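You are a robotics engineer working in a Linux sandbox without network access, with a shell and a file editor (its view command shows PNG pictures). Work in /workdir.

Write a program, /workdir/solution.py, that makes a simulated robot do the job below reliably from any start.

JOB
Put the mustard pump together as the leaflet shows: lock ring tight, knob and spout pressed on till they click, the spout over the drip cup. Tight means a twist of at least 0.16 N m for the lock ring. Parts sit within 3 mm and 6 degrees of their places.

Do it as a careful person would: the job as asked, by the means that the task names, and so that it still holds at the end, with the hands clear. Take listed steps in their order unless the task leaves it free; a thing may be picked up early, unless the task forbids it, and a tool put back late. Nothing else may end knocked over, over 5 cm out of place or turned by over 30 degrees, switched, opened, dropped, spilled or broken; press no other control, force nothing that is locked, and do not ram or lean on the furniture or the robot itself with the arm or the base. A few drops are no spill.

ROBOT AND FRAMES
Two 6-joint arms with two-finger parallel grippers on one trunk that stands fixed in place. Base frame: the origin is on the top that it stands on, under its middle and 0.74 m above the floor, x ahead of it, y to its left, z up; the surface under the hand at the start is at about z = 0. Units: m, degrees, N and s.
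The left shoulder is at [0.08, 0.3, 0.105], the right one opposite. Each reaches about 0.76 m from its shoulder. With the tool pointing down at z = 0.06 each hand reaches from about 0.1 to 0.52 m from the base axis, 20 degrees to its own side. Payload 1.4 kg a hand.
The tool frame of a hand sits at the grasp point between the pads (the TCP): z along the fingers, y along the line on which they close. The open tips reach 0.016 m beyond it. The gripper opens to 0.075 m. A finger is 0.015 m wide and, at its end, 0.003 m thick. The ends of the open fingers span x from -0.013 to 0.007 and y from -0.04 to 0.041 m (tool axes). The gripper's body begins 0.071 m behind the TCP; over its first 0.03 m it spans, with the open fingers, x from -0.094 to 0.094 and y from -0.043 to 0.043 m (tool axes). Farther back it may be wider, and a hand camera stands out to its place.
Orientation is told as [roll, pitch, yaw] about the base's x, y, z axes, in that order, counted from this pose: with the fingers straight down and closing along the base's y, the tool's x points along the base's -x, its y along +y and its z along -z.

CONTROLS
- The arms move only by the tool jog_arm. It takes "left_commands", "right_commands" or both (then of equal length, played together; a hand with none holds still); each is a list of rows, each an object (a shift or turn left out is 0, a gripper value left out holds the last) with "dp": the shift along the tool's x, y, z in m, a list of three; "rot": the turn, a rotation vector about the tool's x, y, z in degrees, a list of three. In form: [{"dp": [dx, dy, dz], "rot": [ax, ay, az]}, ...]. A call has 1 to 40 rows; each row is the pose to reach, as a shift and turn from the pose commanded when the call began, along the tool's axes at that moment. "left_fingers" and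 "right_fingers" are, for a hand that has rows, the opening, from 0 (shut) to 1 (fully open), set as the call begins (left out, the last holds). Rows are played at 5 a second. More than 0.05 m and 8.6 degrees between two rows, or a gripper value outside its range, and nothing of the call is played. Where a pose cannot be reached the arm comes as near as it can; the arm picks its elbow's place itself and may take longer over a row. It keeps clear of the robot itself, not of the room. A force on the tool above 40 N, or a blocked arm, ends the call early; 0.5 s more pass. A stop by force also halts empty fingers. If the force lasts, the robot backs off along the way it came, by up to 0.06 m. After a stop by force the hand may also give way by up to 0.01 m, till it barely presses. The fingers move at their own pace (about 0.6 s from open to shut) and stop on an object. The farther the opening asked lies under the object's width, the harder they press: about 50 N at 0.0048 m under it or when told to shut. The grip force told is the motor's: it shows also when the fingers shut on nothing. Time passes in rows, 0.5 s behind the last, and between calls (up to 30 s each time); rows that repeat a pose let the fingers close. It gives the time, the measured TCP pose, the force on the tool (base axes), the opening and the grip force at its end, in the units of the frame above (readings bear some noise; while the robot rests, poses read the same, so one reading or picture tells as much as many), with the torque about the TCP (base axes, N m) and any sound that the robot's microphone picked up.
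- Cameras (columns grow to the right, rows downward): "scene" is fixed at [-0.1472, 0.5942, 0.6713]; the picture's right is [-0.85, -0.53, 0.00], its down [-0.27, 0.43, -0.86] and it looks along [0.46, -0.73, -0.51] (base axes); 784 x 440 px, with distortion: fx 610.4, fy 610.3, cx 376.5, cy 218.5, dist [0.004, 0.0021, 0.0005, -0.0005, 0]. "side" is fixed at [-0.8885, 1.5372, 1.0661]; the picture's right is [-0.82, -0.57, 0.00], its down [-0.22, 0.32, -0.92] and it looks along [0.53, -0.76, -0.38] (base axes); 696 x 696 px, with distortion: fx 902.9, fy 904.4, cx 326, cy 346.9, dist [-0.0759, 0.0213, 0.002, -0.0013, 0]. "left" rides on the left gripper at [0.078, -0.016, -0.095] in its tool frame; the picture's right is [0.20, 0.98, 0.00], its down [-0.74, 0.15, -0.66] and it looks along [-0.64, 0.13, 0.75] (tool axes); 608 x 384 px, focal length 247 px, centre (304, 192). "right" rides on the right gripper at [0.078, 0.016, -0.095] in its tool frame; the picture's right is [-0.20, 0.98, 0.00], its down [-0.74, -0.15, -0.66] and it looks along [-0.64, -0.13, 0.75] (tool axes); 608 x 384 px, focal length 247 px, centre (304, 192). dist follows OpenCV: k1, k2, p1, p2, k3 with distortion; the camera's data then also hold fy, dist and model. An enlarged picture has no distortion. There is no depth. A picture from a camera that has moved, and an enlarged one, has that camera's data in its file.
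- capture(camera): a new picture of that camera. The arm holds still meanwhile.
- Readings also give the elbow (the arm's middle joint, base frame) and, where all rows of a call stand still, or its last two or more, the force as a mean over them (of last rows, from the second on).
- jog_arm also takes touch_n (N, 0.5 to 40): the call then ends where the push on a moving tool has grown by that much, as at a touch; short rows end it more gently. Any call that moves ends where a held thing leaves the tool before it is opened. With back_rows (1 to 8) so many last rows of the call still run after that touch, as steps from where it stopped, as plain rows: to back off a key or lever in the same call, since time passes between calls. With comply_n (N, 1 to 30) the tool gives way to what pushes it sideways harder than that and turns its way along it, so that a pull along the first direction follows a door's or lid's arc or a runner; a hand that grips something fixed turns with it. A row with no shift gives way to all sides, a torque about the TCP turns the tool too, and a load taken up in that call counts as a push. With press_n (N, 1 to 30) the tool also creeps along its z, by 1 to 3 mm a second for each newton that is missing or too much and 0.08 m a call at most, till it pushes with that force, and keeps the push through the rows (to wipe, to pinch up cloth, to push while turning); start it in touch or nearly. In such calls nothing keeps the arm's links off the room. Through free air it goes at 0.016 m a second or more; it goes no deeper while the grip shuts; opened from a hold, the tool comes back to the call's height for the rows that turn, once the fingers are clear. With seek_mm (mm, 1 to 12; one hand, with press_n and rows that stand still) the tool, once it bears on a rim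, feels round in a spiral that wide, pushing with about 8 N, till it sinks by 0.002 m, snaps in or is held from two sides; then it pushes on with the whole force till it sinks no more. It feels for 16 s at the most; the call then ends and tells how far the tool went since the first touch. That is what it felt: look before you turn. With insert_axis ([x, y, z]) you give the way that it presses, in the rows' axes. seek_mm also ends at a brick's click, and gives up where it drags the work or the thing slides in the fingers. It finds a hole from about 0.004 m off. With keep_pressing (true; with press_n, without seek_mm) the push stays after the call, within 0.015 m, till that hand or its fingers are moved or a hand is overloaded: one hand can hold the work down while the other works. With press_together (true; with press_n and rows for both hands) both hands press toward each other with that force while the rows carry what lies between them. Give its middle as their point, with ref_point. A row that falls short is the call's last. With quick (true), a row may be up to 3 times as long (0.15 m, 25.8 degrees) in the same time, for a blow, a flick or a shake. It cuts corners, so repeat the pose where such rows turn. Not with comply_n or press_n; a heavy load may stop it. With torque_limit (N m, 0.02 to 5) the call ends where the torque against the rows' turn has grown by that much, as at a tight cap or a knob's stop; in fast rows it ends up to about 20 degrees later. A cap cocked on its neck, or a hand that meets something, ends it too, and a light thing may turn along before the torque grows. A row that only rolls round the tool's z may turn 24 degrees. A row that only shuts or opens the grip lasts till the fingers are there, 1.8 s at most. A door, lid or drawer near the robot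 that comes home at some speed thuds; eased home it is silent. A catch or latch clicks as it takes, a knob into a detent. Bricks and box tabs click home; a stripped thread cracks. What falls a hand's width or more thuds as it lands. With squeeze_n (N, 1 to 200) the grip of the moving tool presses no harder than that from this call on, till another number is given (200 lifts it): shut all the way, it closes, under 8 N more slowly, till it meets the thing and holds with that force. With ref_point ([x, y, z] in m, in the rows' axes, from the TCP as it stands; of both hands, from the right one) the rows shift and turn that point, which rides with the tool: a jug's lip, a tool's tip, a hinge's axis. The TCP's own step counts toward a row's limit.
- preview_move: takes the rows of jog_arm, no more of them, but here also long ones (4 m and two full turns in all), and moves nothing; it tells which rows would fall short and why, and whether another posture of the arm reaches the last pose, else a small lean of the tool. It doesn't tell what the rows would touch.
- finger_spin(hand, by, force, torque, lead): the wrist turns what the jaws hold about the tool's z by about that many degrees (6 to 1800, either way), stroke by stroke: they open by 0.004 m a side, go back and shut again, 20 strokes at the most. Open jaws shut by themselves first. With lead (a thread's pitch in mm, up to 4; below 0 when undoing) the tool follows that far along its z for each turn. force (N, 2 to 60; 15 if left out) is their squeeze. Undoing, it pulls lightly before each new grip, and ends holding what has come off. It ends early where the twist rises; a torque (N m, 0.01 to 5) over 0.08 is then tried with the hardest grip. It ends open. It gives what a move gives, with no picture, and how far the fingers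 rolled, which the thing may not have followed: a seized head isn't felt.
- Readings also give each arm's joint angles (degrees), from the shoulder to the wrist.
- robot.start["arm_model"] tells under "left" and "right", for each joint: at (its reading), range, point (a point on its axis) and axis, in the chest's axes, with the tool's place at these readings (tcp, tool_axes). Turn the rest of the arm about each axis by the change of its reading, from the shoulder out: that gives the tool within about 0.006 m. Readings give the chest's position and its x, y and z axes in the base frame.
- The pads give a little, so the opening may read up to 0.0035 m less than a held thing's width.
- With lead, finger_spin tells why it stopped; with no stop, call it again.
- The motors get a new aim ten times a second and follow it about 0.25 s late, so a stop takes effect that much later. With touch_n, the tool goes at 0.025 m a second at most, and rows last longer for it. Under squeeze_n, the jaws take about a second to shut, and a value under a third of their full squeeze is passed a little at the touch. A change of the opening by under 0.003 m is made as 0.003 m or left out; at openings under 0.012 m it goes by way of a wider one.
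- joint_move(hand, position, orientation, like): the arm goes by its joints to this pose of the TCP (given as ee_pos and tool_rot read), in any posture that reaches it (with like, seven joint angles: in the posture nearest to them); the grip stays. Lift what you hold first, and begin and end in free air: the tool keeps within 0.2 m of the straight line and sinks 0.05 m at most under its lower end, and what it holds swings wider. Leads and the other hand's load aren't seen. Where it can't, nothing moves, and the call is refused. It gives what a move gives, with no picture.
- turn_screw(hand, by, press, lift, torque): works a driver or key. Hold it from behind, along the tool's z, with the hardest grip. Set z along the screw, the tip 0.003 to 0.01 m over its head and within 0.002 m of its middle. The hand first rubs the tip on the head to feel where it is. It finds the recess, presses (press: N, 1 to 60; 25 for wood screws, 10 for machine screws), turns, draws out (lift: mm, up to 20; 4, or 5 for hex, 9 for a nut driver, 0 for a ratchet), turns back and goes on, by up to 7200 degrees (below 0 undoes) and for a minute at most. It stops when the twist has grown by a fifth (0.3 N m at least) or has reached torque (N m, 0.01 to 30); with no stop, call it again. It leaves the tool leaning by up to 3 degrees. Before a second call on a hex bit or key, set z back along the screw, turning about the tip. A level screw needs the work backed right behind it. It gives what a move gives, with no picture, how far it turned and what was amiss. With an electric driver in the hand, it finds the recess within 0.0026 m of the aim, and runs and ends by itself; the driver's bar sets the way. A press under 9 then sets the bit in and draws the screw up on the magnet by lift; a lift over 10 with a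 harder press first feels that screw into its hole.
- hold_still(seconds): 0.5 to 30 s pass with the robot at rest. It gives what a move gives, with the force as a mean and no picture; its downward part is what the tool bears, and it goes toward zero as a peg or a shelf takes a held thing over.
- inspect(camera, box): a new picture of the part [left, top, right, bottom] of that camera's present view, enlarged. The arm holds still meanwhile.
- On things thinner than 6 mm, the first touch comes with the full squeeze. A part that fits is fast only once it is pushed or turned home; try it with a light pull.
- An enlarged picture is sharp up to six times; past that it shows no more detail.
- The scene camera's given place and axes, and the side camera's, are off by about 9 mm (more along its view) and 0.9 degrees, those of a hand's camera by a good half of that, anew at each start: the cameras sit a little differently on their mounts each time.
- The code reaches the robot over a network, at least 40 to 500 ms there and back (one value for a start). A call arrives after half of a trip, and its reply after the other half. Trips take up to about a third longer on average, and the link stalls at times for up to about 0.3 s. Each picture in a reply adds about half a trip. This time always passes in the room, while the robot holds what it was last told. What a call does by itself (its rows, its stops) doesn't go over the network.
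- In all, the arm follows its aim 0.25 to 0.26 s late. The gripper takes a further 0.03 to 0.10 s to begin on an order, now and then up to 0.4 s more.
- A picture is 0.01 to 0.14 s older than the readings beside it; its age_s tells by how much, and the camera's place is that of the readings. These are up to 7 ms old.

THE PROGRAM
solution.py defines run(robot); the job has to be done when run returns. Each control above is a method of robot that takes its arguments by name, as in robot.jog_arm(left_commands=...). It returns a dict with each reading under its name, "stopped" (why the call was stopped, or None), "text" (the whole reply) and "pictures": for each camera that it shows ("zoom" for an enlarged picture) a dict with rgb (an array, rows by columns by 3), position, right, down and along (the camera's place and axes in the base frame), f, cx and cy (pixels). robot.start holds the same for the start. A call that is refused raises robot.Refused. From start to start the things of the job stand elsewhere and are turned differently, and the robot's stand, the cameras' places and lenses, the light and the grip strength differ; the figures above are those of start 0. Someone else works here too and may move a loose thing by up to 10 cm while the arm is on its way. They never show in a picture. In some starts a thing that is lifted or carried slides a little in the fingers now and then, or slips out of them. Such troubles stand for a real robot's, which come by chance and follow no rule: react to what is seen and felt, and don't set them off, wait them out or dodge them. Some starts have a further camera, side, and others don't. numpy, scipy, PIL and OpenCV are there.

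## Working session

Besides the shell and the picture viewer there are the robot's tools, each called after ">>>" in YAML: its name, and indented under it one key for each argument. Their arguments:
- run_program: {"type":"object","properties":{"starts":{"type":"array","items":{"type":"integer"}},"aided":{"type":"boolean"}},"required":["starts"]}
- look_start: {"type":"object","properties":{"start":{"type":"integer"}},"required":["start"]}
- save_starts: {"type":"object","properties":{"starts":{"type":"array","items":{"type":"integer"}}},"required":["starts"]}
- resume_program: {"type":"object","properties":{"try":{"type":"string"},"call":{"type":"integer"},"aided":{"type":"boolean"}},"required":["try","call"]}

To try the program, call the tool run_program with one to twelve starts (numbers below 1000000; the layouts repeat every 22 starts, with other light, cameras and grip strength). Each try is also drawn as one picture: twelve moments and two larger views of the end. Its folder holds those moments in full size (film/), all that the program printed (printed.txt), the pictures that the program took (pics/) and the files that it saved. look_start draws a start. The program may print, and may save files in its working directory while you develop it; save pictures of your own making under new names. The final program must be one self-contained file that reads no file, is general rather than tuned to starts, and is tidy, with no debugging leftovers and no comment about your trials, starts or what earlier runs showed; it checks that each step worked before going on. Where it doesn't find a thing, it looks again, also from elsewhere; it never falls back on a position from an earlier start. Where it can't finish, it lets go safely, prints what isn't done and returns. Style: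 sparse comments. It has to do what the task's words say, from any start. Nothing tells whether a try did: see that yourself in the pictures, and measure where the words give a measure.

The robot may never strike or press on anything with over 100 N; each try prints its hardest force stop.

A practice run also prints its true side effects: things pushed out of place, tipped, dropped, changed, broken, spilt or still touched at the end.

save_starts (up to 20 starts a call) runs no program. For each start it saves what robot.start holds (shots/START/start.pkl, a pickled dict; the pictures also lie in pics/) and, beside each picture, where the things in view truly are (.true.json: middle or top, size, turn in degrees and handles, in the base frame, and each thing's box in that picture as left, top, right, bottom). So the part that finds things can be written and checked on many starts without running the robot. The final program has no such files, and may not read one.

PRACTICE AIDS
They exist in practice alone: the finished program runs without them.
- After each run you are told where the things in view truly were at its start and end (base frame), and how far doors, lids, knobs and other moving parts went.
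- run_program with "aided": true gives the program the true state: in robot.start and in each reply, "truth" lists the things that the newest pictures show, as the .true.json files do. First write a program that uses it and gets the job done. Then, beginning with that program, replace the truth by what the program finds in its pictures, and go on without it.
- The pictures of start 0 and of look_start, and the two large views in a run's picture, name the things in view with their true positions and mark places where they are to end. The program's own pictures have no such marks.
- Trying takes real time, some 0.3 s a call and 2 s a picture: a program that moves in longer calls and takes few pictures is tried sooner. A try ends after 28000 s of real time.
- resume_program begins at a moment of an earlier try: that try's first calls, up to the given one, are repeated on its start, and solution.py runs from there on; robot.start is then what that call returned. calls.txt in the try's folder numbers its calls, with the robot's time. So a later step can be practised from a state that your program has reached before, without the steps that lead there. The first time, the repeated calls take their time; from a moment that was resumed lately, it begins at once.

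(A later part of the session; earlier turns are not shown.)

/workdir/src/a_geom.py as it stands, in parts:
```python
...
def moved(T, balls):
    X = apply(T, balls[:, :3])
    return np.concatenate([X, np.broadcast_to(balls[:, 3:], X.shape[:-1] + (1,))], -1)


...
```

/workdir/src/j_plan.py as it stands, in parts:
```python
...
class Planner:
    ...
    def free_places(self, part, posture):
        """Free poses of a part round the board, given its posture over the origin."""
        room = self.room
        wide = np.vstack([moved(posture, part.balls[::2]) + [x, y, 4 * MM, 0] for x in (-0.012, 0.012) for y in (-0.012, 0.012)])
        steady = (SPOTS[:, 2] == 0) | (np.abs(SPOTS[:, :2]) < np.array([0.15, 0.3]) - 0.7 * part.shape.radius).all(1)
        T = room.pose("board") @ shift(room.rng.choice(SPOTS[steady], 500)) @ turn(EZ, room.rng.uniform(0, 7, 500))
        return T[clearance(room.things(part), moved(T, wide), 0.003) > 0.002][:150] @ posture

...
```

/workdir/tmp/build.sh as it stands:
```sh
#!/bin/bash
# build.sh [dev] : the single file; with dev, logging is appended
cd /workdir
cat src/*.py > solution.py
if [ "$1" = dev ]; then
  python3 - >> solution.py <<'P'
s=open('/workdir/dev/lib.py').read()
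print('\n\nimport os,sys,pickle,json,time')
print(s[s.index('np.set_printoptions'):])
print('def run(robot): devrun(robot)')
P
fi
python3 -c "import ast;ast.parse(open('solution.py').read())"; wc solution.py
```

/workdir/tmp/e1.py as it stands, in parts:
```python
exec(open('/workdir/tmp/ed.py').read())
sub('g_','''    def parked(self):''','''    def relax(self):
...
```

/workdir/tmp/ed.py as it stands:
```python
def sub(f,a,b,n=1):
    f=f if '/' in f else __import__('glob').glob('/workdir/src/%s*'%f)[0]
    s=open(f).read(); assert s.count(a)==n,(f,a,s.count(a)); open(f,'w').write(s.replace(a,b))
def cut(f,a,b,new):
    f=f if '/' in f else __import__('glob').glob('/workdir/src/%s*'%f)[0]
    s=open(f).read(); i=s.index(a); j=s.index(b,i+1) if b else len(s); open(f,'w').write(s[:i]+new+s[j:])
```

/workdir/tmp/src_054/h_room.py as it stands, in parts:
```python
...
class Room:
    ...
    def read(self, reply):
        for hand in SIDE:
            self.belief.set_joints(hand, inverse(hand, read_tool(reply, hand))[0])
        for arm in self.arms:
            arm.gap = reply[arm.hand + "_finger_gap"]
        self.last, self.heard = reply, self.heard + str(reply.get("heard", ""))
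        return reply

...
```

```bash
cd /workdir && python3 - <<'P'
exec(open('/workdir/tmp/ed.py').read())
sub('j_',"moved(posture, part.balls[::2]) +","moved(posture, part.balls) +")
sub('j_',"moved(T, wide), 0.003) > 0.002]","moved(T, wide), 0.003, hollow=False) > 0.002]")
P
tmp/build.sh; cat src/a_geom.py src/b_parts.py
```

```text
  2327  15289 120358 solution.py
"""Puts the mustard pump together: cup, lid, barrel, ball, spring, plunger, lock ring, knob, spout.

The cameras and the arms' joints are calibrated on the drying board and the well. The parts are
found by colour and fitted by their outlines. Grips and paths are planned against a model of the room.
"""
from collections import Counter
from contextlib import suppress
from functools import cache

import cv2
import numpy as np
from scipy.ndimage import gaussian_filter, gaussian_filter1d, maximum_filter
from scipy.spatial import ConvexHull
from scipy.spatial.distance import cdist
from scipy.spatial.transform import Rotation

MM = 1e-3
DEG = np.pi / 180
EX, EY, EZ = np.eye(3)


class Failed(Exception):
    """A step did not work."""


class Stopped(Failed):
    """The robot ended a move early."""


class Shifted(Failed):
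    """The well is not where it was."""


class Lost(Failed):
    """A part can't be found."""


class NoWay(Failed):
    """An arm has no free way; nothing has moved."""


# ---------------------------------------------------------------- poses

def unit(v):
    return v / (np.linalg.norm(v, axis=-1, keepdims=True) + 1e-12)


def length(v):
    return np.linalg.norm(v, axis=-1)


def pose(R=np.eye(3), p=(0, 0, 0)):
    R, p = np.asarray(R), np.asarray(p)
    T = np.zeros(np.broadcast_shapes(R.shape[:-2], p.shape[:-1]) + (4, 4))
    T[..., :3, :3], T[..., :3, 3], T[..., 3, 3] = R, p, 1
    return T


def shift(p):
    return pose(p=p)


def turn(axis, angle):
    K = np.cross(np.eye(3), np.asarray(axis, float))
    a = np.asarray(angle, float)[..., None, None]
    return pose(np.eye(3) + np.sin(a) * K + (1 - np.cos(a)) * K @ K)


def inv(T):
    R = np.swapaxes(T[..., :3, :3], -1, -2)
    return pose(R, -(R @ T[..., :3, 3:])[..., 0])


def apply(T, X):
    return X @ np.swapaxes(T[..., :3, :3], -1, -2) + T[..., None, :3, 3]


def twist(v):
    v = np.array(v, float)
    return pose(Rotation.from_rotvec(v[..., 3:].reshape(-1, 3)).as_matrix().reshape(v.shape[:-1] + (3, 3)), v[..., :3])


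def untwist(T):
    rotation = Rotation.from_matrix(T[..., :3, :3].reshape(-1, 3, 3)).as_rotvec()
    return np.concatenate([T[..., :3, 3], rotation.reshape(T.shape[:-2] + (3,))], -1)


def raised(T, height):
    return shift(np.multiply.outer(height, EZ)) @ T


def drawn_back(T, distance):
    return T @ shift(-np.multiply.outer(distance, EZ))


def about(point, T):
    return shift(point) @ T @ shift(-np.asarray(point))


def swing(a, b):
    """The least rotation that takes direction a to direction b."""
    axis = np.cross(a, b)
    return turn(unit(axis) if length(axis) > 1e-9 else EX, np.arctan2(length(axis), a @ b))


def lean(T):
    return np.arccos(np.clip(T[..., 2, 2], -1, 1))


def heading(T):
    return np.arctan2(T[..., 1, 0] - T[..., 0, 1], T[..., 0, 0] + T[..., 1, 1])


def wrap(a):
    return (a + np.pi) % (2 * np.pi) - np.pi


def spread(mm, deg, frame=np.eye(4), pivot=(0, 0, 0)):
    """Covariance of a pose in its own axes, from deviations along the axes in which it is `frame`.

    The turns are about pivot, a point in its own axes."""
    s = np.r_[np.ones(3) * mm * MM, np.ones(3) * deg * DEG]
    A = np.kron(np.eye(2), frame[:3, :3].T)
    A[:3, 3:] = np.cross(np.eye(3), np.array(pivot, float)) @ A[3:, 3:]
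    return A @ np.diag(s ** 2) @ A.T


# ---------------------------------------------------------------- shapes

class Shape:
    """A rigid thing made of tubes and convex blocks, with its edges. Sizes are given in mm."""

    def __init__(self, opaque=True):
        self.tubes, self.blocks, self.rims, self.corners, self.opaque = [], [], [], [], opaque

    def rim(self, stuff, centre, tangent, radius, middle, half_arc, crease):
        """Samples of a rounded edge whose normals lie within half_arc of middle."""
        one = np.ones((len(centre), 1))
        self.rims.append(np.hstack([centre, tangent * one, middle * one,
                                    one * [radius, np.cos(half_arc), crease, STUFFS.index(stuff)]]))

    def ridge(self, stuff, r, z, first, last, crease=False, bevel=0.1, T=np.eye(4)):
        """A circular edge whose normals rise from first to last degrees."""
        a, rise = np.linspace(0, 2 * np.pi, int(np.clip(3 * r, 24, 64)), endpoint=False), (first + last) / 2 * DEG
        out, along = np.c_[np.cos(a), np.sin(a), 0 * a], np.c_[-np.sin(a), np.cos(a), 0 * a]
        self.rim(stuff, apply(T, (out * r + EZ * z) * MM), along @ T[:3, :3].T, bevel * MM,
                 (out * np.cos(rise) + EZ * np.sin(rise)) @ T[:3, :3].T, abs(last - first) / 2 * DEG, crease)
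        return self

    def tube(self, stuff, r, z0, z1, bore=0, at=(0, 0, 0), axis=EZ, bevel=(0.1, 0.1), creases="", ends="bt", sides=True):
        T = shift(np.array(at) * MM) @ swing(EZ, unit(np.array(axis, float)))
        r, z0, z1, bore, low, high = np.array([r, z0, z1, bore, *bevel]) * MM
        self.tubes.append((inv(T), r, z0, z1, bore, max(low, high), stuff))
        self.corners.append(apply(T, np.array([[x, y, z] for x in (-r, r) for y in (-r, r) for z in (z0, z1)])))
        for end, z, up, b in (("b", z0, -1, low), ("t", z1, 1, high)):
            if end in ends:
                self.ridge(stuff, (r - b) / MM, (z - up * b) / MM, 0, 90 * up, end in creases, b / MM, T)
                if bore:
                    self.ridge(stuff, bore / MM + 0.1, z / MM - 0.1 * up, 90 * up, 180 * up, end.upper() in creases, 0.1, T)
        R = T[:3, :3]
        n = int((z1 - z0 - low - high) / (2 * MM) + 0.5)
        if n > 0 and sides:
            z = np.linspace(z0 + low, z1 - high, 2 * n + 1)[1::2]
            self.rim(stuff, apply(T, np.outer(z, EZ)), R[:, 2], r, R[:, 0], np.pi, False)
        return self

    def ball(self, stuff, r, at):
        k = np.arange(50) + 0.5
        tangents = unit(np.c_[np.cos(2.4 * k), np.sin(2.4 * k), np.tan(np.arcsin(k / 50))])
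        self.rim(stuff, np.tile(np.array(at) * MM, (50, 1)), tangents, r * MM, EZ, np.pi, False)
        return self.tube(stuff, r, -r, r, at=at, bevel=(r, r), ends="")

    def wire(self, stuff, points, r=0.01, outward=EZ, half_arc=np.pi):
        points = np.array(points, float) * MM
        self.rim(stuff, (points[1:] + points[:-1]) / 2, unit(np.diff(points, axis=0)), r * MM, outward, half_arc, False)
        self.corners.append(points)
        return self

    def block(self, stuff, points):
        points = np.array(points, float) * MM
        planes = np.unique(ConvexHull(points).equations.round(7), axis=0)
        self.blocks.append((planes, 0.0, stuff))
        self.corners.append(points)
        return self

    def box(self, stuff, lo, hi, bevel=0.4, upright=None, creases=False, step=3, edges=True, solid=True):
        """upright is the radius of the four standing edges, where it differs from bevel."""
        lo, hi, b = np.array(lo) * MM, np.array(hi) * MM, bevel * MM
        u = b if upright is None else upright * MM
        if solid:
            self.blocks.append((np.vstack([np.c_[np.eye(3), -hi], np.c_[-np.eye(3), lo]]), max(b, u), stuff))
            self.corners.append(np.array([lo, hi]))
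        for k in range(3 if edges else 0):
            rho, gap = (u, b) if k == 2 else (b, u)
            n = max(int((hi[k] - lo[k] - 2 * gap) / (step * MM)), 1)
            for si in (-1, 1):
                for sj in (-1, 1):
                    side = np.insert([si, sj], k, 0)
                    c = np.tile((lo + hi) / 2 + side * ((hi - lo) / 2 - rho), (n, 1))
                    c[:, k] = np.linspace(lo[k] + gap, hi[k] - gap, 2 * n + 1)[1::2]
                    self.rim(stuff, c, np.eye(3)[k], rho, unit(side), np.pi / 4, creases)
        return self

    def done(self):
        corners = np.vstack(self.corners)
        self.lo, self.hi = corners.min(0), corners.max(0)
        self.centre, self.radius = (self.lo + self.hi) / 2, length(self.hi - self.lo) / 2
        self.edges = np.vstack(self.rims) if self.rims else np.zeros((0, 13))
        return self

    def distances(self, X, hollow=True):
        for T, r, z0, z1, bore, bevel, stuff in self.tubes:
            Y = X @ T[:3, :3].T + T[:3, 3]
            rho = np.hypot(Y[..., 0], Y[..., 1])
            a = np.maximum(rho - r, bore - rho) if bore and hollow else rho - r
            b = np.maximum(z0 - Y[..., 2], Y[..., 2] - z1)
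            yield stuff, np.hypot(np.maximum(a, 0), np.maximum(b, 0)) + np.minimum(np.maximum(a, b), 0)
        for planes, bevel, stuff in self.blocks:
            d = X @ planes[:, :3].T + planes[:, 3]
            yield stuff, (length(np.maximum(d, 0)) + np.minimum(d.max(-1), 0) if bevel else d.max(-1))

    def distance(self, X, hollow=True):
        return np.min([d for stuff, d in self.distances(X, hollow)], axis=0)

    def skin(self, count):
        """Points of the surface: the outermost in many directions, and others spread between them."""
        rng = np.random.default_rng(0)
        X = rng.uniform(self.lo - MM, self.hi + MM, (40000, 3))
        X = X[np.abs(self.distance(X, False)) < 0.3 * MM]
        chosen = list(np.unique((X / (self.hi - self.lo) @ rng.normal(size=(3, count * 2 // 3))).argmax(0)))
        while len(chosen) < count:
            chosen.append(cdist(X, X[chosen]).min(1).argmax())
        return X[rng.permutation(chosen)]

    def hides(self, X, eye, grow=0.0):
        """Whether the shape lies between each point of X and the eye."""
        hidden = np.zeros(len(X), bool)
        ray = eye - X
        t = np.clip(((self.centre - X) * ray).sum(1) / (ray * ray).sum(1), 0, 1)
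        near = length(X + t[:, None] * ray - self.centre) < self.radius + grow
        if not (near.any() and self.opaque):
            return hidden
        X, ray = X[near], ray[near]
        hit = np.zeros(len(X), bool)
        for planes, bevel, stuff in self.blocks:
            d = planes[:, :3] @ X.T + planes[:, 3:] + 0.3 * bevel + 0.2 * MM - grow
            rate = planes[:, :3] @ ray.T + 1e-12
            t = -d / rate
            hit |= np.where(rate < 0, t, 0).max(0).clip(0) < np.where(rate > 0, t, 1).min(0).clip(None, 1)
        for T, r, z0, z1, bore, bevel, stuff in self.tubes:
            Y, v, m = apply(T, X), ray @ T[:3, :3].T + 1e-12, 0.3 * bevel + 0.2 * MM - grow
            ta, tb = (z0 + m - Y[:, 2]) / v[:, 2], (z1 - m - Y[:, 2]) / v[:, 2]
            vv = v[:, 0] ** 2 + v[:, 1] ** 2
            mid = -(Y[:, 0] * v[:, 0] + Y[:, 1] * v[:, 1]) / vv
            miss = Y[:, 0] ** 2 + Y[:, 1] ** 2 - mid ** 2 * vv
            half = np.sqrt(np.maximum((r - m) ** 2 - miss, 0) / vv)
            t0 = np.maximum(np.minimum(ta, tb), mid - half).clip(0)
            t1 = np.minimum(np.maximum(ta, tb), mid + half).clip(None, 1)
            inner = np.sqrt(np.maximum((bore + m) ** 2 - miss, 0) / vv) if bore else 0
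            hit |= (t0 < t1) & ((t0 < mid - inner) | (t1 > mid + inner))
        hidden[near] = hit
        return hidden

    def outline(self, eye, most=400):
        """Points of the visible outline and creases, with their outward directions and their stuff."""
        E = self.edges
        c, t, m, rho, arc = E[:, :3], E[:, 3:6], E[:, 6:9], E[:, 9:10], E[:, 10]
        v = eye - c
        v -= t * (v * t).sum(1, keepdims=True)
        s = np.minimum(rho / (length(v)[:, None] + 1e-9), 0.9)
        v = unit(v)
        side = np.cross(t, v)
        found = []
        for sign in (1, -1):
            n = sign * side * np.sqrt(1 - s * s) + v * s
            found.append(np.c_[c + rho * n, n, E[:, 12]][(n * m).sum(1) >= arc - 1e-9])
        crease = (E[:, 11] > 0) & ((m * v).sum(1) > 0.78)
        found.append(np.c_[c + rho * m, side, -np.ones(len(c))][crease])
        P = np.vstack(found)
        if len(P) > most:
            P = P[np.linspace(0, len(P) - 1, most).astype(int)]
        P = P[~self.hides(P[:, :3] + 0.3 * MM * P[:, 3:6] * (P[:, 6:] >= 0), eye)]
        return P[:, :3], P[:, 3:6], P[:, 6].astype(int)


class Cloud:
    """A thing made of balls: rows of centre and radius."""

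    def __init__(self, balls):
        self.c, self.r = balls[:, :3], balls[:, 3]
        self.lo, self.hi = (self.c - self.r[:, None]).min(0), (self.c + self.r[:, None]).max(0)

    def distance(self, X, hollow=True):
        return (cdist(X, self.c) - self.r).min(1)

    def hides(self, X, eye, grow=0.0):
        ray, c = X - eye, self.c - eye
        far = (ray * ray).sum(1)[:, None]
        along = ray @ c.T
        t = np.clip(along / far, 0, 1)
        return (t * t * far - 2 * t * along + (c * c).sum(1) < (self.r + grow) ** 2).any(1)


def moved(T, balls):
    X = apply(T, balls[:, :3])
    return np.concatenate([X, np.broadcast_to(balls[:, 3:], X.shape[:-1] + (1,))], -1)


def clearance(things, balls, limit=0.04, hollow=True):
    """For each set of balls, the least gap to the things, which are (shape, pose) pairs."""
    gap = np.full(len(balls), limit)
    middle = balls[:, ::4, :3].mean(1)
    extent = (length(balls[..., :3] - middle[:, None]) + balls[..., 3]).max(1) + limit
    beyond = lambda shape, Y: np.maximum(shape.lo - Y, Y - shape.hi).max(-1)
    for shape, T in things:
        sets = np.flatnonzero((beyond(shape, (middle - T[:3, 3]) @ T[:3, :3]) < extent) & (gap > -0.015))
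        Y, r = (balls[sets, :, :3] - T[:3, 3]) @ T[:3, :3], balls[sets, :, 3]
        near = beyond(shape, Y) - r < gap[sets, None]
        if near.any():
            np.minimum.at(gap, sets[near.nonzero()[0]], shape.distance(Y[near], hollow) - r[near])
    return gap


# ---------------------------------------------------------------- the things

STUFFS = ["white", "black", "red", "yellow", "blue", "steel", "other"]
NECK, SOCKET = np.array([18, 0, 0]), np.array([-42, 0, 0])
PITCH, THREAD = 7.63 * MM, 3 * MM
BALL_STAND, SPRING_HOLDER, SPOUT_HOLDER = (-85, -115, 0), (15, 125, 0), (45, -170, 0)


def with_holders(s):
    for at, r, bore, top in (((-85, 125, 0), 19.8, 15.4, 37), (SPRING_HOLDER, 15.5, 11.3, 34), (BALL_STAND, 8, 0, 23.8),
                             (SPOUT_HOLDER, 11, 6.7, 27.7), ((95, -120, 0), 15.7, 11.5, 22)):
        s.tube("blue", r, 12, top, bore, at, creases="tT")
    return s.done()


def make_well():
    s = Shape().box("yellow", (-65, -55, 12), (65, 55, 130), bevel=3.5, upright=9, step=4)
    for x, y in ((1, 0), (0, 1), (-1, 0), (0, -1)):
        lip = [62.5 * x, 52.5 * y, 127.5] + np.outer(np.linspace(-1, 1, 22), [52 * y, 42 * x, 0])
        s.wire("yellow", lip, 2.5, unit(np.array([-x, -y, 1.0])), 45 * DEG)
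    s.box("black", (-145, -65, 0), (75, 65, 12), bevel=5.6, step=5)
    return s.tube("black", 26.7, 12, 18, 22, (-105, 0, 0), creases="tT").done()


def make_lid():
    s = Shape().box("steel", (-67, -57, 8), (67, 57, 12), bevel=0.3, step=4)
    s.box("steel", (-59, -49, 0), (59, 49, 8), edges=False)
    s.tube("steel", 22, 12, 34, 17, NECK, creases="t")
    return s.tube("steel", 11.7, 12, 31, 8.8, SOCKET, creases="t").done()


def make_spring():
    a = np.linspace(-1.4, 11.7, 290)
    z = np.interp(a, [-1.4, -0.4, 0, 10.7, 11.7], [1, 2, 4.7, 86.6, 88.7])
    s = Shape(opaque=False).wire("steel", np.c_[9.6 * np.cos(2 * np.pi * a), 9.6 * np.sin(2 * np.pi * a), z], 0.9)
    return s.tube("steel", 10.5, 0, 90, ends="", sides=False).done()


def make_knob():
    s = Shape().tube("red", 11, 0, 13, 6.3, ends="b", creases="bB").tube("red", 21, 16, 26, ends="")
    for r, z0, z1 in ((13, 13, 16), (16.6, 26, 28.5), (12.4, 26, 31)):
        s.tube("red", r, z0, z1, ends="", sides=False)
    s.ridge("red", 20.9, 16.1, -73, 0, True).ridge("red", 20.9, 25.9, 0, 59, True)
    return s.ridge("red", 16.8, 28.4, 54, 64).ridge("red", 12.6, 30.9, 59, 90).done()


def make_spout():
    s = Shape().tube("steel", 6.4, 0, 15, bevel=(1.5, 0.1), ends="b").tube("steel", 11, 15, 20, creases="tb")
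    bends = np.array([(0, 0, 20), (0, 0, 56), (-3.5, 0, 66), (-14, 0, 70.3), (-50, 0, 70.3), (-59.5, 0, 66.5),
                      (-63, 0, 57), (-63, 0, 43.5)])
    for a, b in zip(bends, bends[1:]):
        s.tube("steel", 6.4, 0, length(b - a), at=a, axis=b - a, ends="t" * bool(b[2] < 50), creases="t")
    return s.done()


def slab(lo, hi):
    return Shape().box("other", lo, hi, edges=False).done()


BOARD = with_holders(Shape().box("blue", (-150, -300, 0), (150, 300, 12), bevel=5.4, upright=5, step=2))
BOARD_HOLDERS, WELL = with_holders(Shape()), make_well()
CARD = Shape().box("white", (0, -210, 0), (3, 210, 300), step=6).done()
LEAFLET, LEAFLET_ANYWHERE = slab((-1, -213, -3), (150, 213, 303)), slab((-15, -270, -3), (150, 270, 320))
LEAFLET_AT = shift([0.186, 0, 0.003]) @ turn(EY, 30 * DEG)
WALL = slab((385, -1500, 0), (900, 1500, 1500))
TABLE = slab((-500, -1500, -100), (1200, 1500, 0))
UNSEARCHED = slab((70, -1000, 0), (700, 1000, 145))
OUTSKIRTS = [slab((-200, -1000, 0), (400, -490, 115)), slab((-200, 430, 0), (400, 1000, 55))]


class Hold:
    """A round stretch of a part that may be gripped. pads are the points of the finger that may bear on it.

    play is how much wider the fingers open, and final whether the part may be set in by this hold."""

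    def __init__(self, centre, width, price=0.0, axis=EZ, pads=((-2, 6), (-1, 11)), play=16, final=True):
        self.frame = shift(np.array(centre) * MM) @ swing(EZ, unit(np.array(axis, float)))
        self.width, self.price, self.final = width * MM, price, final
        self.pads = np.insert(pads, 1, 0, axis=1) * MM
        self.open, self.loose = np.minimum([width + play, width + min(play, 11)], 75) * MM


class Part:
    """A loose part, modelled as it sits in the pump, with z up from its lower end.

    seat is its place in the well's frame, where base takes it; entry is how far above that the two first meet.
    drops are the heights above the seat at which it may be let go, and rests the tilts at which it may be put down.
    slack is how far aside and how high it may seem when it is in: less than if it had caught on a rim."""

    def __init__(self, name, shape, base, seat, entry, holds, drops=(0,), rests=(0,), slack=(4.5, 4), squeeze=200,
                 weight=0.2, round=True):
        self.name, self.shape, self.base, self.seat = name, shape, base, shift(np.array(seat) * MM)
        self.entry, self.holds, self.drops, self.rests = entry * MM, holds, np.array(drops) * MM, rests
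        self.slack, self.squeeze, self.weight, self.round = np.array(slack) * MM, squeeze, weight, round
        self.balls = np.pad(shape.skin(70), ((0, 0), (0, 1)))


TIPS = ((-2, 6), (-1, 11), (-1, 13.5))
CUP = Part("drip cup", Shape().tube("white", 21, 1.2, 31.8, 17.2, creases="tT").done(), "well", (-105, 0, 12), 6,
           [Hold((0, 0, 24), 42), Hold((0, 0, 8), 42, 1)], squeeze=20)
LID = Part("lid", make_lid(), "well", (0, 0, 122), 8, [Hold(NECK + [0, 0, 27], 44)], weight=3.0, round=False)
BARREL = Part("barrel", Shape().tube("white", 15, 0, 5, bevel=(1.5, 0.1), ends="b").tube("white", 15, 5, 120, 13.7, ends="")
              .tube("white", 21, 120, 128, 13.7, creases="t").done(), LID, NECK + [0, 0, 36], 120,
              [Hold((0, 0, 124), 42), Hold((0, 0, 100), 30, 0.5), Hold((0, 0, 45), 30, 1)],
              drops=(4, 8, 12, 32, 38, 46), rests=(0, 87), slack=(12, 8))
BALL = Part("ball", Shape().ball("black", 7, (0, 0, 7)).done(), BARREL, NECK + [0, 0, 42], 122,
            [Hold((0, 0, 7), 14, pads=[(-1, 13)])], drops=(124, 127), slack=(12, 4), squeeze=20)
SPRING = Part("spring", make_spring(), BARREL, NECK + [0, 0, 47], 117,
              [Hold((0, 0, 62), 21), Hold((0, 0, 28), 21, 1), Hold((0, 0, 78), 21, 2.5), Hold((0, 0, 12), 21, 2, final=False)],
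              drops=(55, 63, 71, 79, 105), rests=(90,), slack=(12, 4), squeeze=20)
PLUNGER = Part("plunger", Shape().tube("black", 11.1, 0, 24, bevel=(1.8, 0.1), creases="t")
               .tube("steel", 6, 24, 80, bevel=(0.1, 1.6), ends="t").done(), BARREL, NECK + [0, 0, 137], 27,
               [Hold((0, 0, 58), 12, pads=TIPS), Hold((0, 0, 12), 22.2, final=False)],
               drops=(4,), rests=(0, 95), slack=(9, 4), weight=0.6)
RING = Part("lock ring", Shape().tube("black", 28, 0, 18, 22.4, creases="bB", ends="b")
            .tube("black", 28, 18, 23, 6.4, creases="tT", ends="t").done(), PLUNGER, NECK + [0, 0, 146], 71,
            [Hold((0, 0, 15), 56), Hold((0, 0, 6), 56, 1, final=False)], drops=(9,), slack=(4.5, 14))
KNOB = Part("knob", make_knob(), PLUNGER, NECK + [0, 0, 205], 12,
            [Hold((0, 0, 21), 42), Hold((0, 0, 6), 22, 0.5, final=False)], rests=(0, 65))
SPOUT = Part("spout", make_spout(), LID, SOCKET + [0, 0, 139], 14,
             [Hold((0, 0, 44), 12.8, pads=TIPS), Hold((0, 0, 33), 12.8, 0.6, pads=TIPS[1:], play=11),
              Hold((-24, 0, 70.3), 12.8, 0.6, EX, TIPS[1:], 12, False), Hold((-42, 0, 70.3), 12.8, 0.3, EX, TIPS[1:], 12, False),
              Hold((-63, 0, 50), 12.8, 0.8, EZ, TIPS[1:], 12, False), Hold((0, 0, 7), 12.8, 0.8, EZ, TIPS[1:], 12, False)],
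             rests=(95, -95), round=False)
PARTS = [CUP, LID, BARREL, BALL, SPRING, PLUNGER, RING, KNOB, SPOUT]
SNAPS, HIDDEN = (KNOB, SPOUT), (BALL, SPRING)
```

```bash
cd /workdir && cat src/c_arm.py src/d_hand.py src/e_see.py src/f_belief.py
```

```text
# ---------------------------------------------------------------- the arms

SIDE = {"left": 1, "right": -1}
DOWN = pose(np.diag([-1.0, 1, -1]))
UPPER_ARM, FOREARM, ELBOW_KINK = 0.264, np.hypot(0.245, 0.06), np.arctan2(0.06, 0.245)
WRIST = np.array([-0.044, 0, -0.1662])
LIMITS = np.array([[-148, -88, 2, -88, 2, -118], [173, 118, 175, 88, 178, 118]]) * DEG


def links(hand, q):
    """The frames at the shoulder, the elbow, the two wrist joints and the tool."""
    s, q = SIDE[hand], np.moveaxis(q, -1, 0)
    shoulder = shift([0.06, 0.3 * s, 0.105]) @ turn(EZ, -s * q[0]) @ shift([0.02, 0, 0]) @ turn(EY, q[1])
    elbow = shoulder @ shift([0, 0, UPPER_ARM]) @ turn(EY, q[2] - np.pi / 2)
    pitch = elbow @ shift([0.245, 0, 0.06]) @ turn(EY, q[3] - np.pi / 2)
    yaw = pitch @ shift([0, 0, -0.074]) @ turn(EX, s * (q[4] - np.pi / 2))
    return shoulder, elbow, pitch, yaw, yaw @ turn(EZ, s * q[5]) @ DOWN @ shift(-WRIST)


def forward(hand, q):
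    return links(hand, q)[-1]


def inverse(hand, T):
    """Joint angles for tool poses, and how much reach is left."""
    s = SIDE[hand]
    x, y, z = (T[..., :3, k] for k in range(3))
    W = T[..., :3, :3] @ WRIST + T[..., :3, 3] - [0.06, 0.3 * s, 0.105]
    az = np.arctan2(W[..., 1], W[..., 0])
    c, n = np.cos(az), np.sin(az)
    tilt = np.arctan2(z[..., 0] * c + z[..., 1] * n, -z[..., 2])
    axis = np.stack([c * np.cos(tilt), n * np.cos(tilt), np.sin(tilt)], -1)
    r = np.hypot(W[..., 0], W[..., 1]) - 0.02 - 0.074 * np.sin(tilt)
    h = W[..., 2] + 0.074 * np.cos(tilt)
    d = np.hypot(r, h)
    q1 = np.arctan2(r, h) - np.arccos(np.clip((UPPER_ARM ** 2 + d * d - FOREARM ** 2) / (2 * UPPER_ARM * d), -1, 1))
    q2 = np.arccos(np.clip((d * d - UPPER_ARM ** 2 - FOREARM ** 2) / (2 * UPPER_ARM * FOREARM), -1, 1)) + ELBOW_KINK
    q4 = np.pi / 2 + s * np.arcsin(np.clip(z[..., 1] * c - z[..., 0] * n, -1, 1))
    q5 = s * np.arctan2(-(y * axis).sum(-1), -(x * axis).sum(-1))
    return np.stack([-s * az, q1, q2, np.pi - tilt - q1 - q2, q4, q5], -1), UPPER_ARM + FOREARM - d


def jacobian(hand, q, point=np.zeros(3)):
    """How a point of the tool and the tool's axes move with each joint, in base axes."""
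    T = forward(hand, q + np.vstack([np.zeros(6), np.eye(6) * 1e-5]))
    X = T[:, :3, :3] @ point + T[:, :3, 3]
    w = Rotation.from_matrix(T[1:, :3, :3] @ T[0, :3, :3].T).as_rotvec()
    return np.hstack([X[1:] - X[0], w]).T / 1e-5


def finger_thickness(z):
    return np.interp(z, [-70, -48, -13, 16], [24, 21, 6.4, 2.5])


def finger_back(z):
    return np.interp(z, [-70, -62, -52, -30, 13, 16], [-95, -95, -65, -44, -10, -7])


def make_finger(side):
    s = Shape()
    for lo, hi in ((-13, 16), (-48, -13), (-70, -48)):
        s.block("other", [(x, side * y, z) for z in (lo, hi) for x in (6.5, finger_back(z))
                          for y in (0, finger_thickness(z))])
    return s.done()


def make_open_fingers():
    """The lines of the open fingers that a hand's camera sees against the room."""
    s = Shape()
    corners = np.array([(4.7, 0, 15.8), (6.2, 1.85, 14), (6.6, 6.4, -13), (7, 20.7, -48), (-7, -0.5, 14.2), (-43.7, 1, -30)])
    for side in (1, -1):
        V = (corners + [0, 37.5, 0]) * [1, side, 1]
        for a, b, outward, n in ((1, 2, side * EY, 14), (2, 3, side * EY, 16), (4, 5, -EX, 20), (0, 1, EZ, 3),
                                 (0, 4, unit(EZ - side * EY), 5)):
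            s.wire("black", np.linspace(V[a], V[b], n + 1), outward=outward, half_arc=np.pi / 2)
    return s.done()


def finger_points():
    """Points on one finger: x, y from its pad, z, and the room that each should keep."""
    out = [(finger_back(z), z) for z in (-28, -38, -50, -53, -58, -60, -62)]
    for z in (16, 12, 7, 1, -6, -14, -23, -33, -44, -55, -66):
        out += [(x, z) for x in np.linspace(6, finger_back(z), int((6 - finger_back(z)) / (6 + (16 - z) * 0.16)) + 2)]
    return np.array([(x, y, z, 0.3 + (16 - z) * 0.065) for x, z in out for y in (0, finger_thickness(z))]) * MM


FINGERS = {side: make_finger(side) for side in (1, -1)}
OPEN_FINGERS, FINGER_POINTS = make_open_fingers(), finger_points()
PALM = slab((-95, -46, -92), (7, 46, -66))
BODY_BALLS = np.array(
    [(x, y, -79, 18) for x in (-84, -58, -32, -6) for y in (-33, -11, 11, 33)]
    + [(-82, 0, -102, 22)] + [(-44, 0, z, 38) for z in (-110, -140, -170)]
    + [(x, 0, -119 + 0.1 * x, 14) for x in (0, 20, 40, 60)] + [(85, 0, -105, 24)], float) * MM
ROUGH_FINGER = np.array([(0, 1, 9, 10), (-7, 3, -6, 15), (-4, 7, -28, 15), (-27, 5, -26, 15), (-8, 10, -52, 20),
                         (-36, 10, -50, 20), (-62, 10, -62, 18)], float) * MM
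BASE = Shape().box("other", (-50, -100, 0), (50, 100, 15), edges=False).tube("other", 55, 0, 140, ends="").done()
MAST = Shape().tube("other", 52, 0, 70, ends="").tube("other", 35, 0, 700, axis=(-0.3, 0, 1), ends="").done()
FIXTURES = [(TABLE, np.eye(4)), (MAST, np.eye(4)), (BASE, shift([0.06, 0.3, 0])), (BASE, shift([0.06, -0.3, 0]))]
GUARDS = [(Shape().tube("other", 78, 0, 160, ends="").done(), shift([0.06, y, 0])) for y in (0.3, -0.3)]


def finger_balls(gap, fine=True):
    one = (FINGER_POINTS if fine else ROUGH_FINGER) + [0, gap / 2, 0, 0]
    return np.vstack([one, one * [1, -1, 1, 1]])


def hand_balls(hand, gap, fine=True):
    body = BODY_BALLS.copy()
    body[-5:, 1] = -SIDE[hand] * np.linspace(0.004, 0.017, 5)
    return np.vstack([finger_balls(gap, fine), body])


def arm_balls(hand, q):
    shoulder, elbow, pitch, yaw, tool = links(hand, q)
    return np.concatenate([
        moved(shoulder, np.array([[0, 0, 0.14, 0.05], [0, 0, 0.2, 0.055], [0, 0, 0.26, 0.06]])),
        moved(elbow, np.array([[x, 0, 0.06, r] for x, r in ((0.03, 0.06), (0.09, 0.05), (0.15, 0.045), (0.2, 0.045))])),
        moved(pitch, np.array([[0, 0, 0, 0.052], [0.05, 0, -0.074, 0.045], [0.075, 0, -0.074, 0.045]]))], -2)


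# ---------------------------------------------------------------- pictures

BOARD_COLOUR, TABLE_COLOUR = np.array([[-0.45, -0.25, 0.22], [-0.13, -0.12, -0.05]])


def ramp(x, a, b):
    return np.clip((x - a) / (b - a), 0, 1)


def likeness(F, stuff):
    """How much balanced colours (log brightness, red/green, blue/green) look like a stuff."""
    L, a, b = F[..., 0], F[..., 1], F[..., 2]
    if stuff == "yellow":
        return ramp(b, -0.35, -0.6) * ramp(a, 0.75, 0.55)
    if stuff == "red":
        return ramp(a, 0.3, 0.55) * ramp(b, -0.45, -0.25)
    if stuff == "blue":
        return ramp(b - a, 0.12, 0.3)
    if stuff == "black":
        return ramp(L, -0.45, -0.8) * ramp(np.hypot(a, b) - 0.2 * ramp(L, -0.9, -1.4), 0.35, 0.2)
    if stuff == "white":
        return ramp(L, -1.3, -0.8) * ramp(np.hypot(a, b), 0.25, 0.15)
    return np.ones_like(L)


class Picture:
    def __init__(self, data, T=None, blockers=()):
        axes = np.array([data["right"], data["down"], data["along"]], float).T
        self.told = pose(Rotation.from_matrix(axes).as_matrix(), np.array(data["position"], float))
        self.T = self.told if T is None else T
        self.f, self.c = data["f"], np.array([data["cx"], data["cy"]]) - 0.5
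        self.size = np.array(data["rgb"].shape[1::-1])
        self.blockers, self.data = list(blockers), data
        self.levels = [data["rgb"].astype(np.float32)]
        for _ in range(3):
            self.levels.append(cv2.pyrDown(self.levels[-1]))
        self.grey = np.array([5.1, 0.11, -0.12], np.float32)

    def project(self, X):
        Y = apply(inv(self.T), X.reshape(-1, 3)).reshape(X.shape)
        z = np.maximum(Y[..., 2], 1e-3)
        return Y[..., :2] / z[..., None] * self.f + self.c, z

    def rays(self, u):
        return np.c_[(u - self.c) / self.f, np.ones(len(u))]

    def ground(self, u, z):
        """Where the pixels' rays come down to a height, or else a point far along them."""
        d = self.rays(u) @ self.T[:3, :3].T
        return self.T[:3, 3] + d * np.clip((z - self.T[2, 3]) / np.minimum(d[:, 2:], -1e-3), 0.05, 2)

    def inside(self, u, border=2):
        return ((u > border) & (u < self.size - 1 - border)).all(-1)

    def sees(self, X, things=()):
        ok = self.inside(self.project(X)[0])
        for shape, T, grow in [(s, self.T @ B, 2 * MM) for s, B in self.blockers] + [(s, T, 0.5 * MM) for s, T in things]:
            if ok.any():
                B = inv(T)
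                ok[ok] = ~shape.hides(apply(B, X[ok]), apply(B, self.T[None, :3, 3])[0], grow)
        return ok

    def rgb_at(self, u, level=0):
        flat = (u.reshape(-1, 2) / 2 ** level).astype(np.float32)
        grid = np.resize(flat, (len(flat) // 1000 + 1, 1000, 2)) if len(flat) else np.zeros((1, 1, 2), np.float32)
        out = cv2.remap(self.levels[level], grid, None, cv2.INTER_LINEAR, borderMode=cv2.BORDER_REPLICATE)
        return out.reshape(-1, 3)[:len(flat)].reshape(u.shape[:-1] + (3,))

    def colour(self, rgb):
        c = np.log(rgb + 10)
        return np.stack([c.mean(-1), c[..., 0] - c[..., 1], c[..., 2] - c[..., 1]], -1) - self.grey

    def scan(self, u, n, stuff, reach):
        """Edge strength along the normals n through u. Gives strengths, their offsets and the step."""
        step = max(1.0, reach / 20)
        level = int(np.clip(np.log2(step) + 0.3, 0, 3))
        half = int(reach / step) + 4
        s = np.arange(-half, half + 1) * step
        line = u[:, None] + n[:, None] * s[:, None]
        side = n[:, None, ::-1] * [1.5 * step, -1.5 * step]
        taps = [gaussian_filter1d(self.rgb_at(line + k * side, level), 0.6, axis=1) for k in (-1, 0, 1)]
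        mean = sum(taps) / 3
        scale = gaussian_filter1d(mean, 2, axis=1) + 15
        weigh = lambda d: np.hypot(length(d / scale), 2 * length(d / scale - (d / scale).mean(-1, keepdims=True)))
        g = weigh(np.gradient(mean, axis=1))
        across = np.maximum(g - 0.7 * weigh((taps[2] - taps[0]) / 3) - 0.008, 0)
        before, after = np.roll(g, 1, 1), np.roll(g, -1, 1)
        strength = across / (across + 0.04) * (g >= before) * (g > after) * self.inside(line)
        strength[:, :3] = strength[:, -3:] = 0
        inner = self.colour(np.roll(mean, 2, 1))
        for k in np.unique(stuff[stuff >= 0]):
            strength[stuff == k] *= 0.1 + 0.9 * likeness(inner[stuff == k], STUFFS[k])
        fine = np.clip(0.5 * (before - after) / (before - 2 * g + after - 1e-9), -0.5, 0.5)
        return strength, s + fine * step, step


def outline_in(pic, shape, T, things, most):
    """A shape's outline in a picture: pixels, normals, stuff, and the normal shift per twist of the shape."""
    B = inv(T) @ pic.T
    X, N, stuff = shape.outline(B[:3, 3], most)
    ok = pic.sees(apply(T, X), things)
    X, N, stuff = X[ok], N[ok], stuff[ok]
    Y = (X - B[:3, 3]) @ B[:3, :3]
    n = unit((N @ B[:3, :3])[:, :2])
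    plane = np.c_[n, -(n * Y[:, :2]).sum(1) / Y[:, 2]] * pic.f / Y[:, 2:] @ B[:3, :3].T
    return Y[:, :2] / Y[:, 2:] * pic.f + pic.c, n, stuff, np.c_[plane, np.cross(X, plane)]


def rarity(n):
    """Weights that let the few edges at a long thing's ends count as much as its sides."""
    w = 1 / (((n @ (n.T @ n)) * n).sum(1) / len(n) + 0.1)
    return w / w.mean()


class Fit:
    def __init__(self, T, info, score, count):
        self.T, self.info, self.score, self.count = T, info, score, count

    def merit(self):
        return self.score * self.count / (self.count + 15)


def search_pose(shape, T, pics, cov, things, rng):
    """The twist within cov under which the outline meets the most edges."""
    rows = []
    for pic in pics:
        u, n, stuff, J = outline_in(pic, shape, T, things, max(500 // len(pics), 120))
        if len(u) > 5:
            reach = np.clip(3 * np.sqrt(np.percentile(((J @ cov) * J).sum(1), 80)), 4, 200)
            strength, s, step = pic.scan(u, n, stuff, reach)
            rows.append((strength * rarity(n)[:, None], J / step))
    if not rows:
        return np.zeros(6)
    width = max(r[0].shape[1] for r in rows) + 2
    E = np.vstack([np.pad(e, ((0, 0), ((width - e.shape[1]) // 2,) * 2)) for e, J in rows]).astype(np.float32)
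    J = np.vstack([J for e, J in rows])
    root = np.linalg.cholesky(cov + 1e-14 * np.eye(6))
    J, base = (J @ root).astype(np.float32), np.arange(len(E))[:, None] * width
    offsets = np.abs(np.arange(width)[:, None] - np.arange(width))
    z = rng.normal(size=(2500, 6)) * 1.1
    for blur in (2.5, 1.8, 1.3, 1.0, 0.8):
        table = (E[:, None, :] * np.exp(-0.5 * (offsets / blur) ** 2).astype(np.float32)).max(2).ravel()
        at = np.clip(J @ z.T.astype(np.float32) + width / 2, 0, width - 1).astype(np.int32)
        score = table[base + at].mean(0) - 0.004 * (z * z).sum(1)
        best = z[np.argsort(-score)[:30]]
        jitter = np.linalg.cholesky(np.linalg.inv(J.T @ J / len(J) / (0.35 * blur) ** 2 + np.eye(6) * 8))
        z = np.vstack([best, np.repeat(best, 30, 0) + rng.normal(size=(900, 6)) @ jitter.T])
    return root @ best[0]


def fit_pose(shape, T0, pics, cov, things=(), start=None, searches=2, slack=0.3 * MM):
    """Fits a shape's outline to the edges in the pictures. T0 and cov are what is known beforehand.

    start is another pose and covariance to search from."""
    (T, near), rng = start or (T0, cov), np.random.default_rng(0)
    for k in range(searches):
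        T = T @ twist(search_pose(shape, T, pics, near * 0.12 ** k, things, rng))
    prior = np.linalg.inv(cov + 1e-14 * np.eye(6))
    info, score, count = np.zeros((6, 6)), 0.0, 0
    for wide in (2.5, 1.5, 1.0):
        rows = []
        for pic in pics:
            u, n, stuff, J = outline_in(pic, shape, T, things, 500)
            if len(u) > 5:
                tol = np.hypot(0.6, slack * np.median(length(J[:, :3])))
                strength, s, step = pic.scan(u, n, stuff, 3 * tol * wide)
                k = (strength * np.exp(-0.5 * (s / tol / wide / 1.5) ** 2)).argmax(1)[:, None]
                rows.append((J / tol, np.take_along_axis(s, k, 1)[:, 0] / tol, np.take_along_axis(strength, k, 1)[:, 0],
                             rarity(n)))
        if not rows:
            return Fit(T0, np.zeros((6, 6)), 0.0, 0)
        J, e, strength, rare = (np.concatenate(x) for x in zip(*rows))
        d, off = np.zeros(6), untwist(inv(T0) @ T)
        for _ in range(5):
            w = strength / (1 + ((e - J @ d) / wide) ** 2) ** 2 * min(0.5, 40 * len(rows) / len(e))
            info = (J.T * w) @ J
            d = np.linalg.solve(info + prior, (J.T * w) @ e - prior @ off)
        T = T @ twist(d)
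        score, count = np.mean(rare * np.minimum(strength * 1.6, 1) * np.exp(-0.5 * (e - J @ d) ** 2)), len(e)
    return Fit(T, info, score, count)


# ---------------------------------------------------------------- what is known

JOINT_OFFSETS = np.array([0.7, 0.9, 1.2, 2.2, 2.2, 2.2]) * DEG
JOINT_PLAY = np.array([0.12, 0.2, 0.2, 0.35, 0.35, 0.5]) * DEG
JOINT_FLEX = np.array([0.05, 0.3, 0.3, 0.3, 0.2, 0.1]) * DEG


class Belief:
    """A joint Gaussian estimate of frames that hang on one another: hands, cameras and things."""

    def __init__(self):
        self.frames, self.slots, self.q = {}, {}, {}
        self.x, self.P = np.zeros(0), np.zeros((0, 0))

    def __contains__(self, name):
        return name in self.frames

    def renew(self, key, cov, keep=0.0):
        if key not in self.slots:
            self.slots[key] = slice(len(self.x), len(self.x) + 6)
            self.x, self.P = np.pad(self.x, (0, 6)), np.pad(self.P, (0, 6))
        i = self.slots[key]
        self.x[i] *= keep
        self.P[i] *= keep
        self.P[:, i] *= keep
        self.P[i, i] += cov

    def put(self, name, parent, T, cov):
        """Hangs a frame, whose pose in the room is T, on a parent."""
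        self.frames[name] = parent, inv(self.pose(parent)) @ T
        self.renew(name, cov)

    def set_joints(self, hand, q):
        if hand not in self.q:
            self.renew(hand, np.diag(JOINT_OFFSETS ** 2))
        change = np.abs(q - self.q.get(hand, np.inf)).max()
        if change > 0.3 * DEG:
            for kind, size, keep in (("play", JOINT_PLAY, 0.85 * np.exp(-change / (25 * DEG))),
                                     ("flex", JOINT_FLEX, np.exp(-change / (90 * DEG)))):
                self.renew((hand, kind), np.diag(size ** 2) * (1 - keep ** 2), keep)
        self.q[hand] = q

    def joint_error(self, hand, x=None):
        x = self.x if x is None else x
        return sum(x[..., self.slots[key]] for key in (hand, (hand, "play"), (hand, "flex")))

    def pose(self, name, x=None):
        x = self.x if x is None else x
        if name is None:
            return np.eye(4)
        if name in SIDE:
            return forward(name, self.q[name] + self.joint_error(name, x))
        parent, base = self.frames[name]
        return self.pose(parent, x) @ base @ twist(x[..., self.slots[name]])

    def relation(self, a, b):
        """The pose of b in a's frame, and how it changes with the state."""
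        X = self.x + np.eye(len(self.x) + 1, len(self.x), -1) * 1e-6
        T = inv(self.pose(a, X)) @ self.pose(b, X)
        return T[0], untwist(inv(T[0]) @ T[1:]).T / 1e-6

    def doubt(self, a, b):
        A = self.relation(a, b)[1]
        return A @ self.P @ A.T + 1e-12 * np.eye(6)

    def widen(self, a, b, factor):
        """Makes the doubt about b as seen from a so many times as large."""
        PA = self.P @ self.relation(a, b)[1].T
        self.P += (factor ** 2 - 1) * PA @ np.linalg.solve(self.doubt(a, b), PA.T)

    def absorb(self, camera, name, T, info):
        """Takes in that a thing was fitted at T in a camera's frame."""
        x0 = self.x.copy()
        for _ in range(3):
            now, A = self.relation(camera, name)
            PA = self.P @ A.T
            S = A @ PA + 1e-12 * np.eye(6)
            self.x = x0 + PA @ np.linalg.solve(S, untwist(inv(now) @ T) + A @ (self.x - x0))
        self.P -= PA @ np.linalg.solve(np.eye(6) + info @ S, info) @ PA.T
        self.P = (self.P + self.P.T) / 2
```

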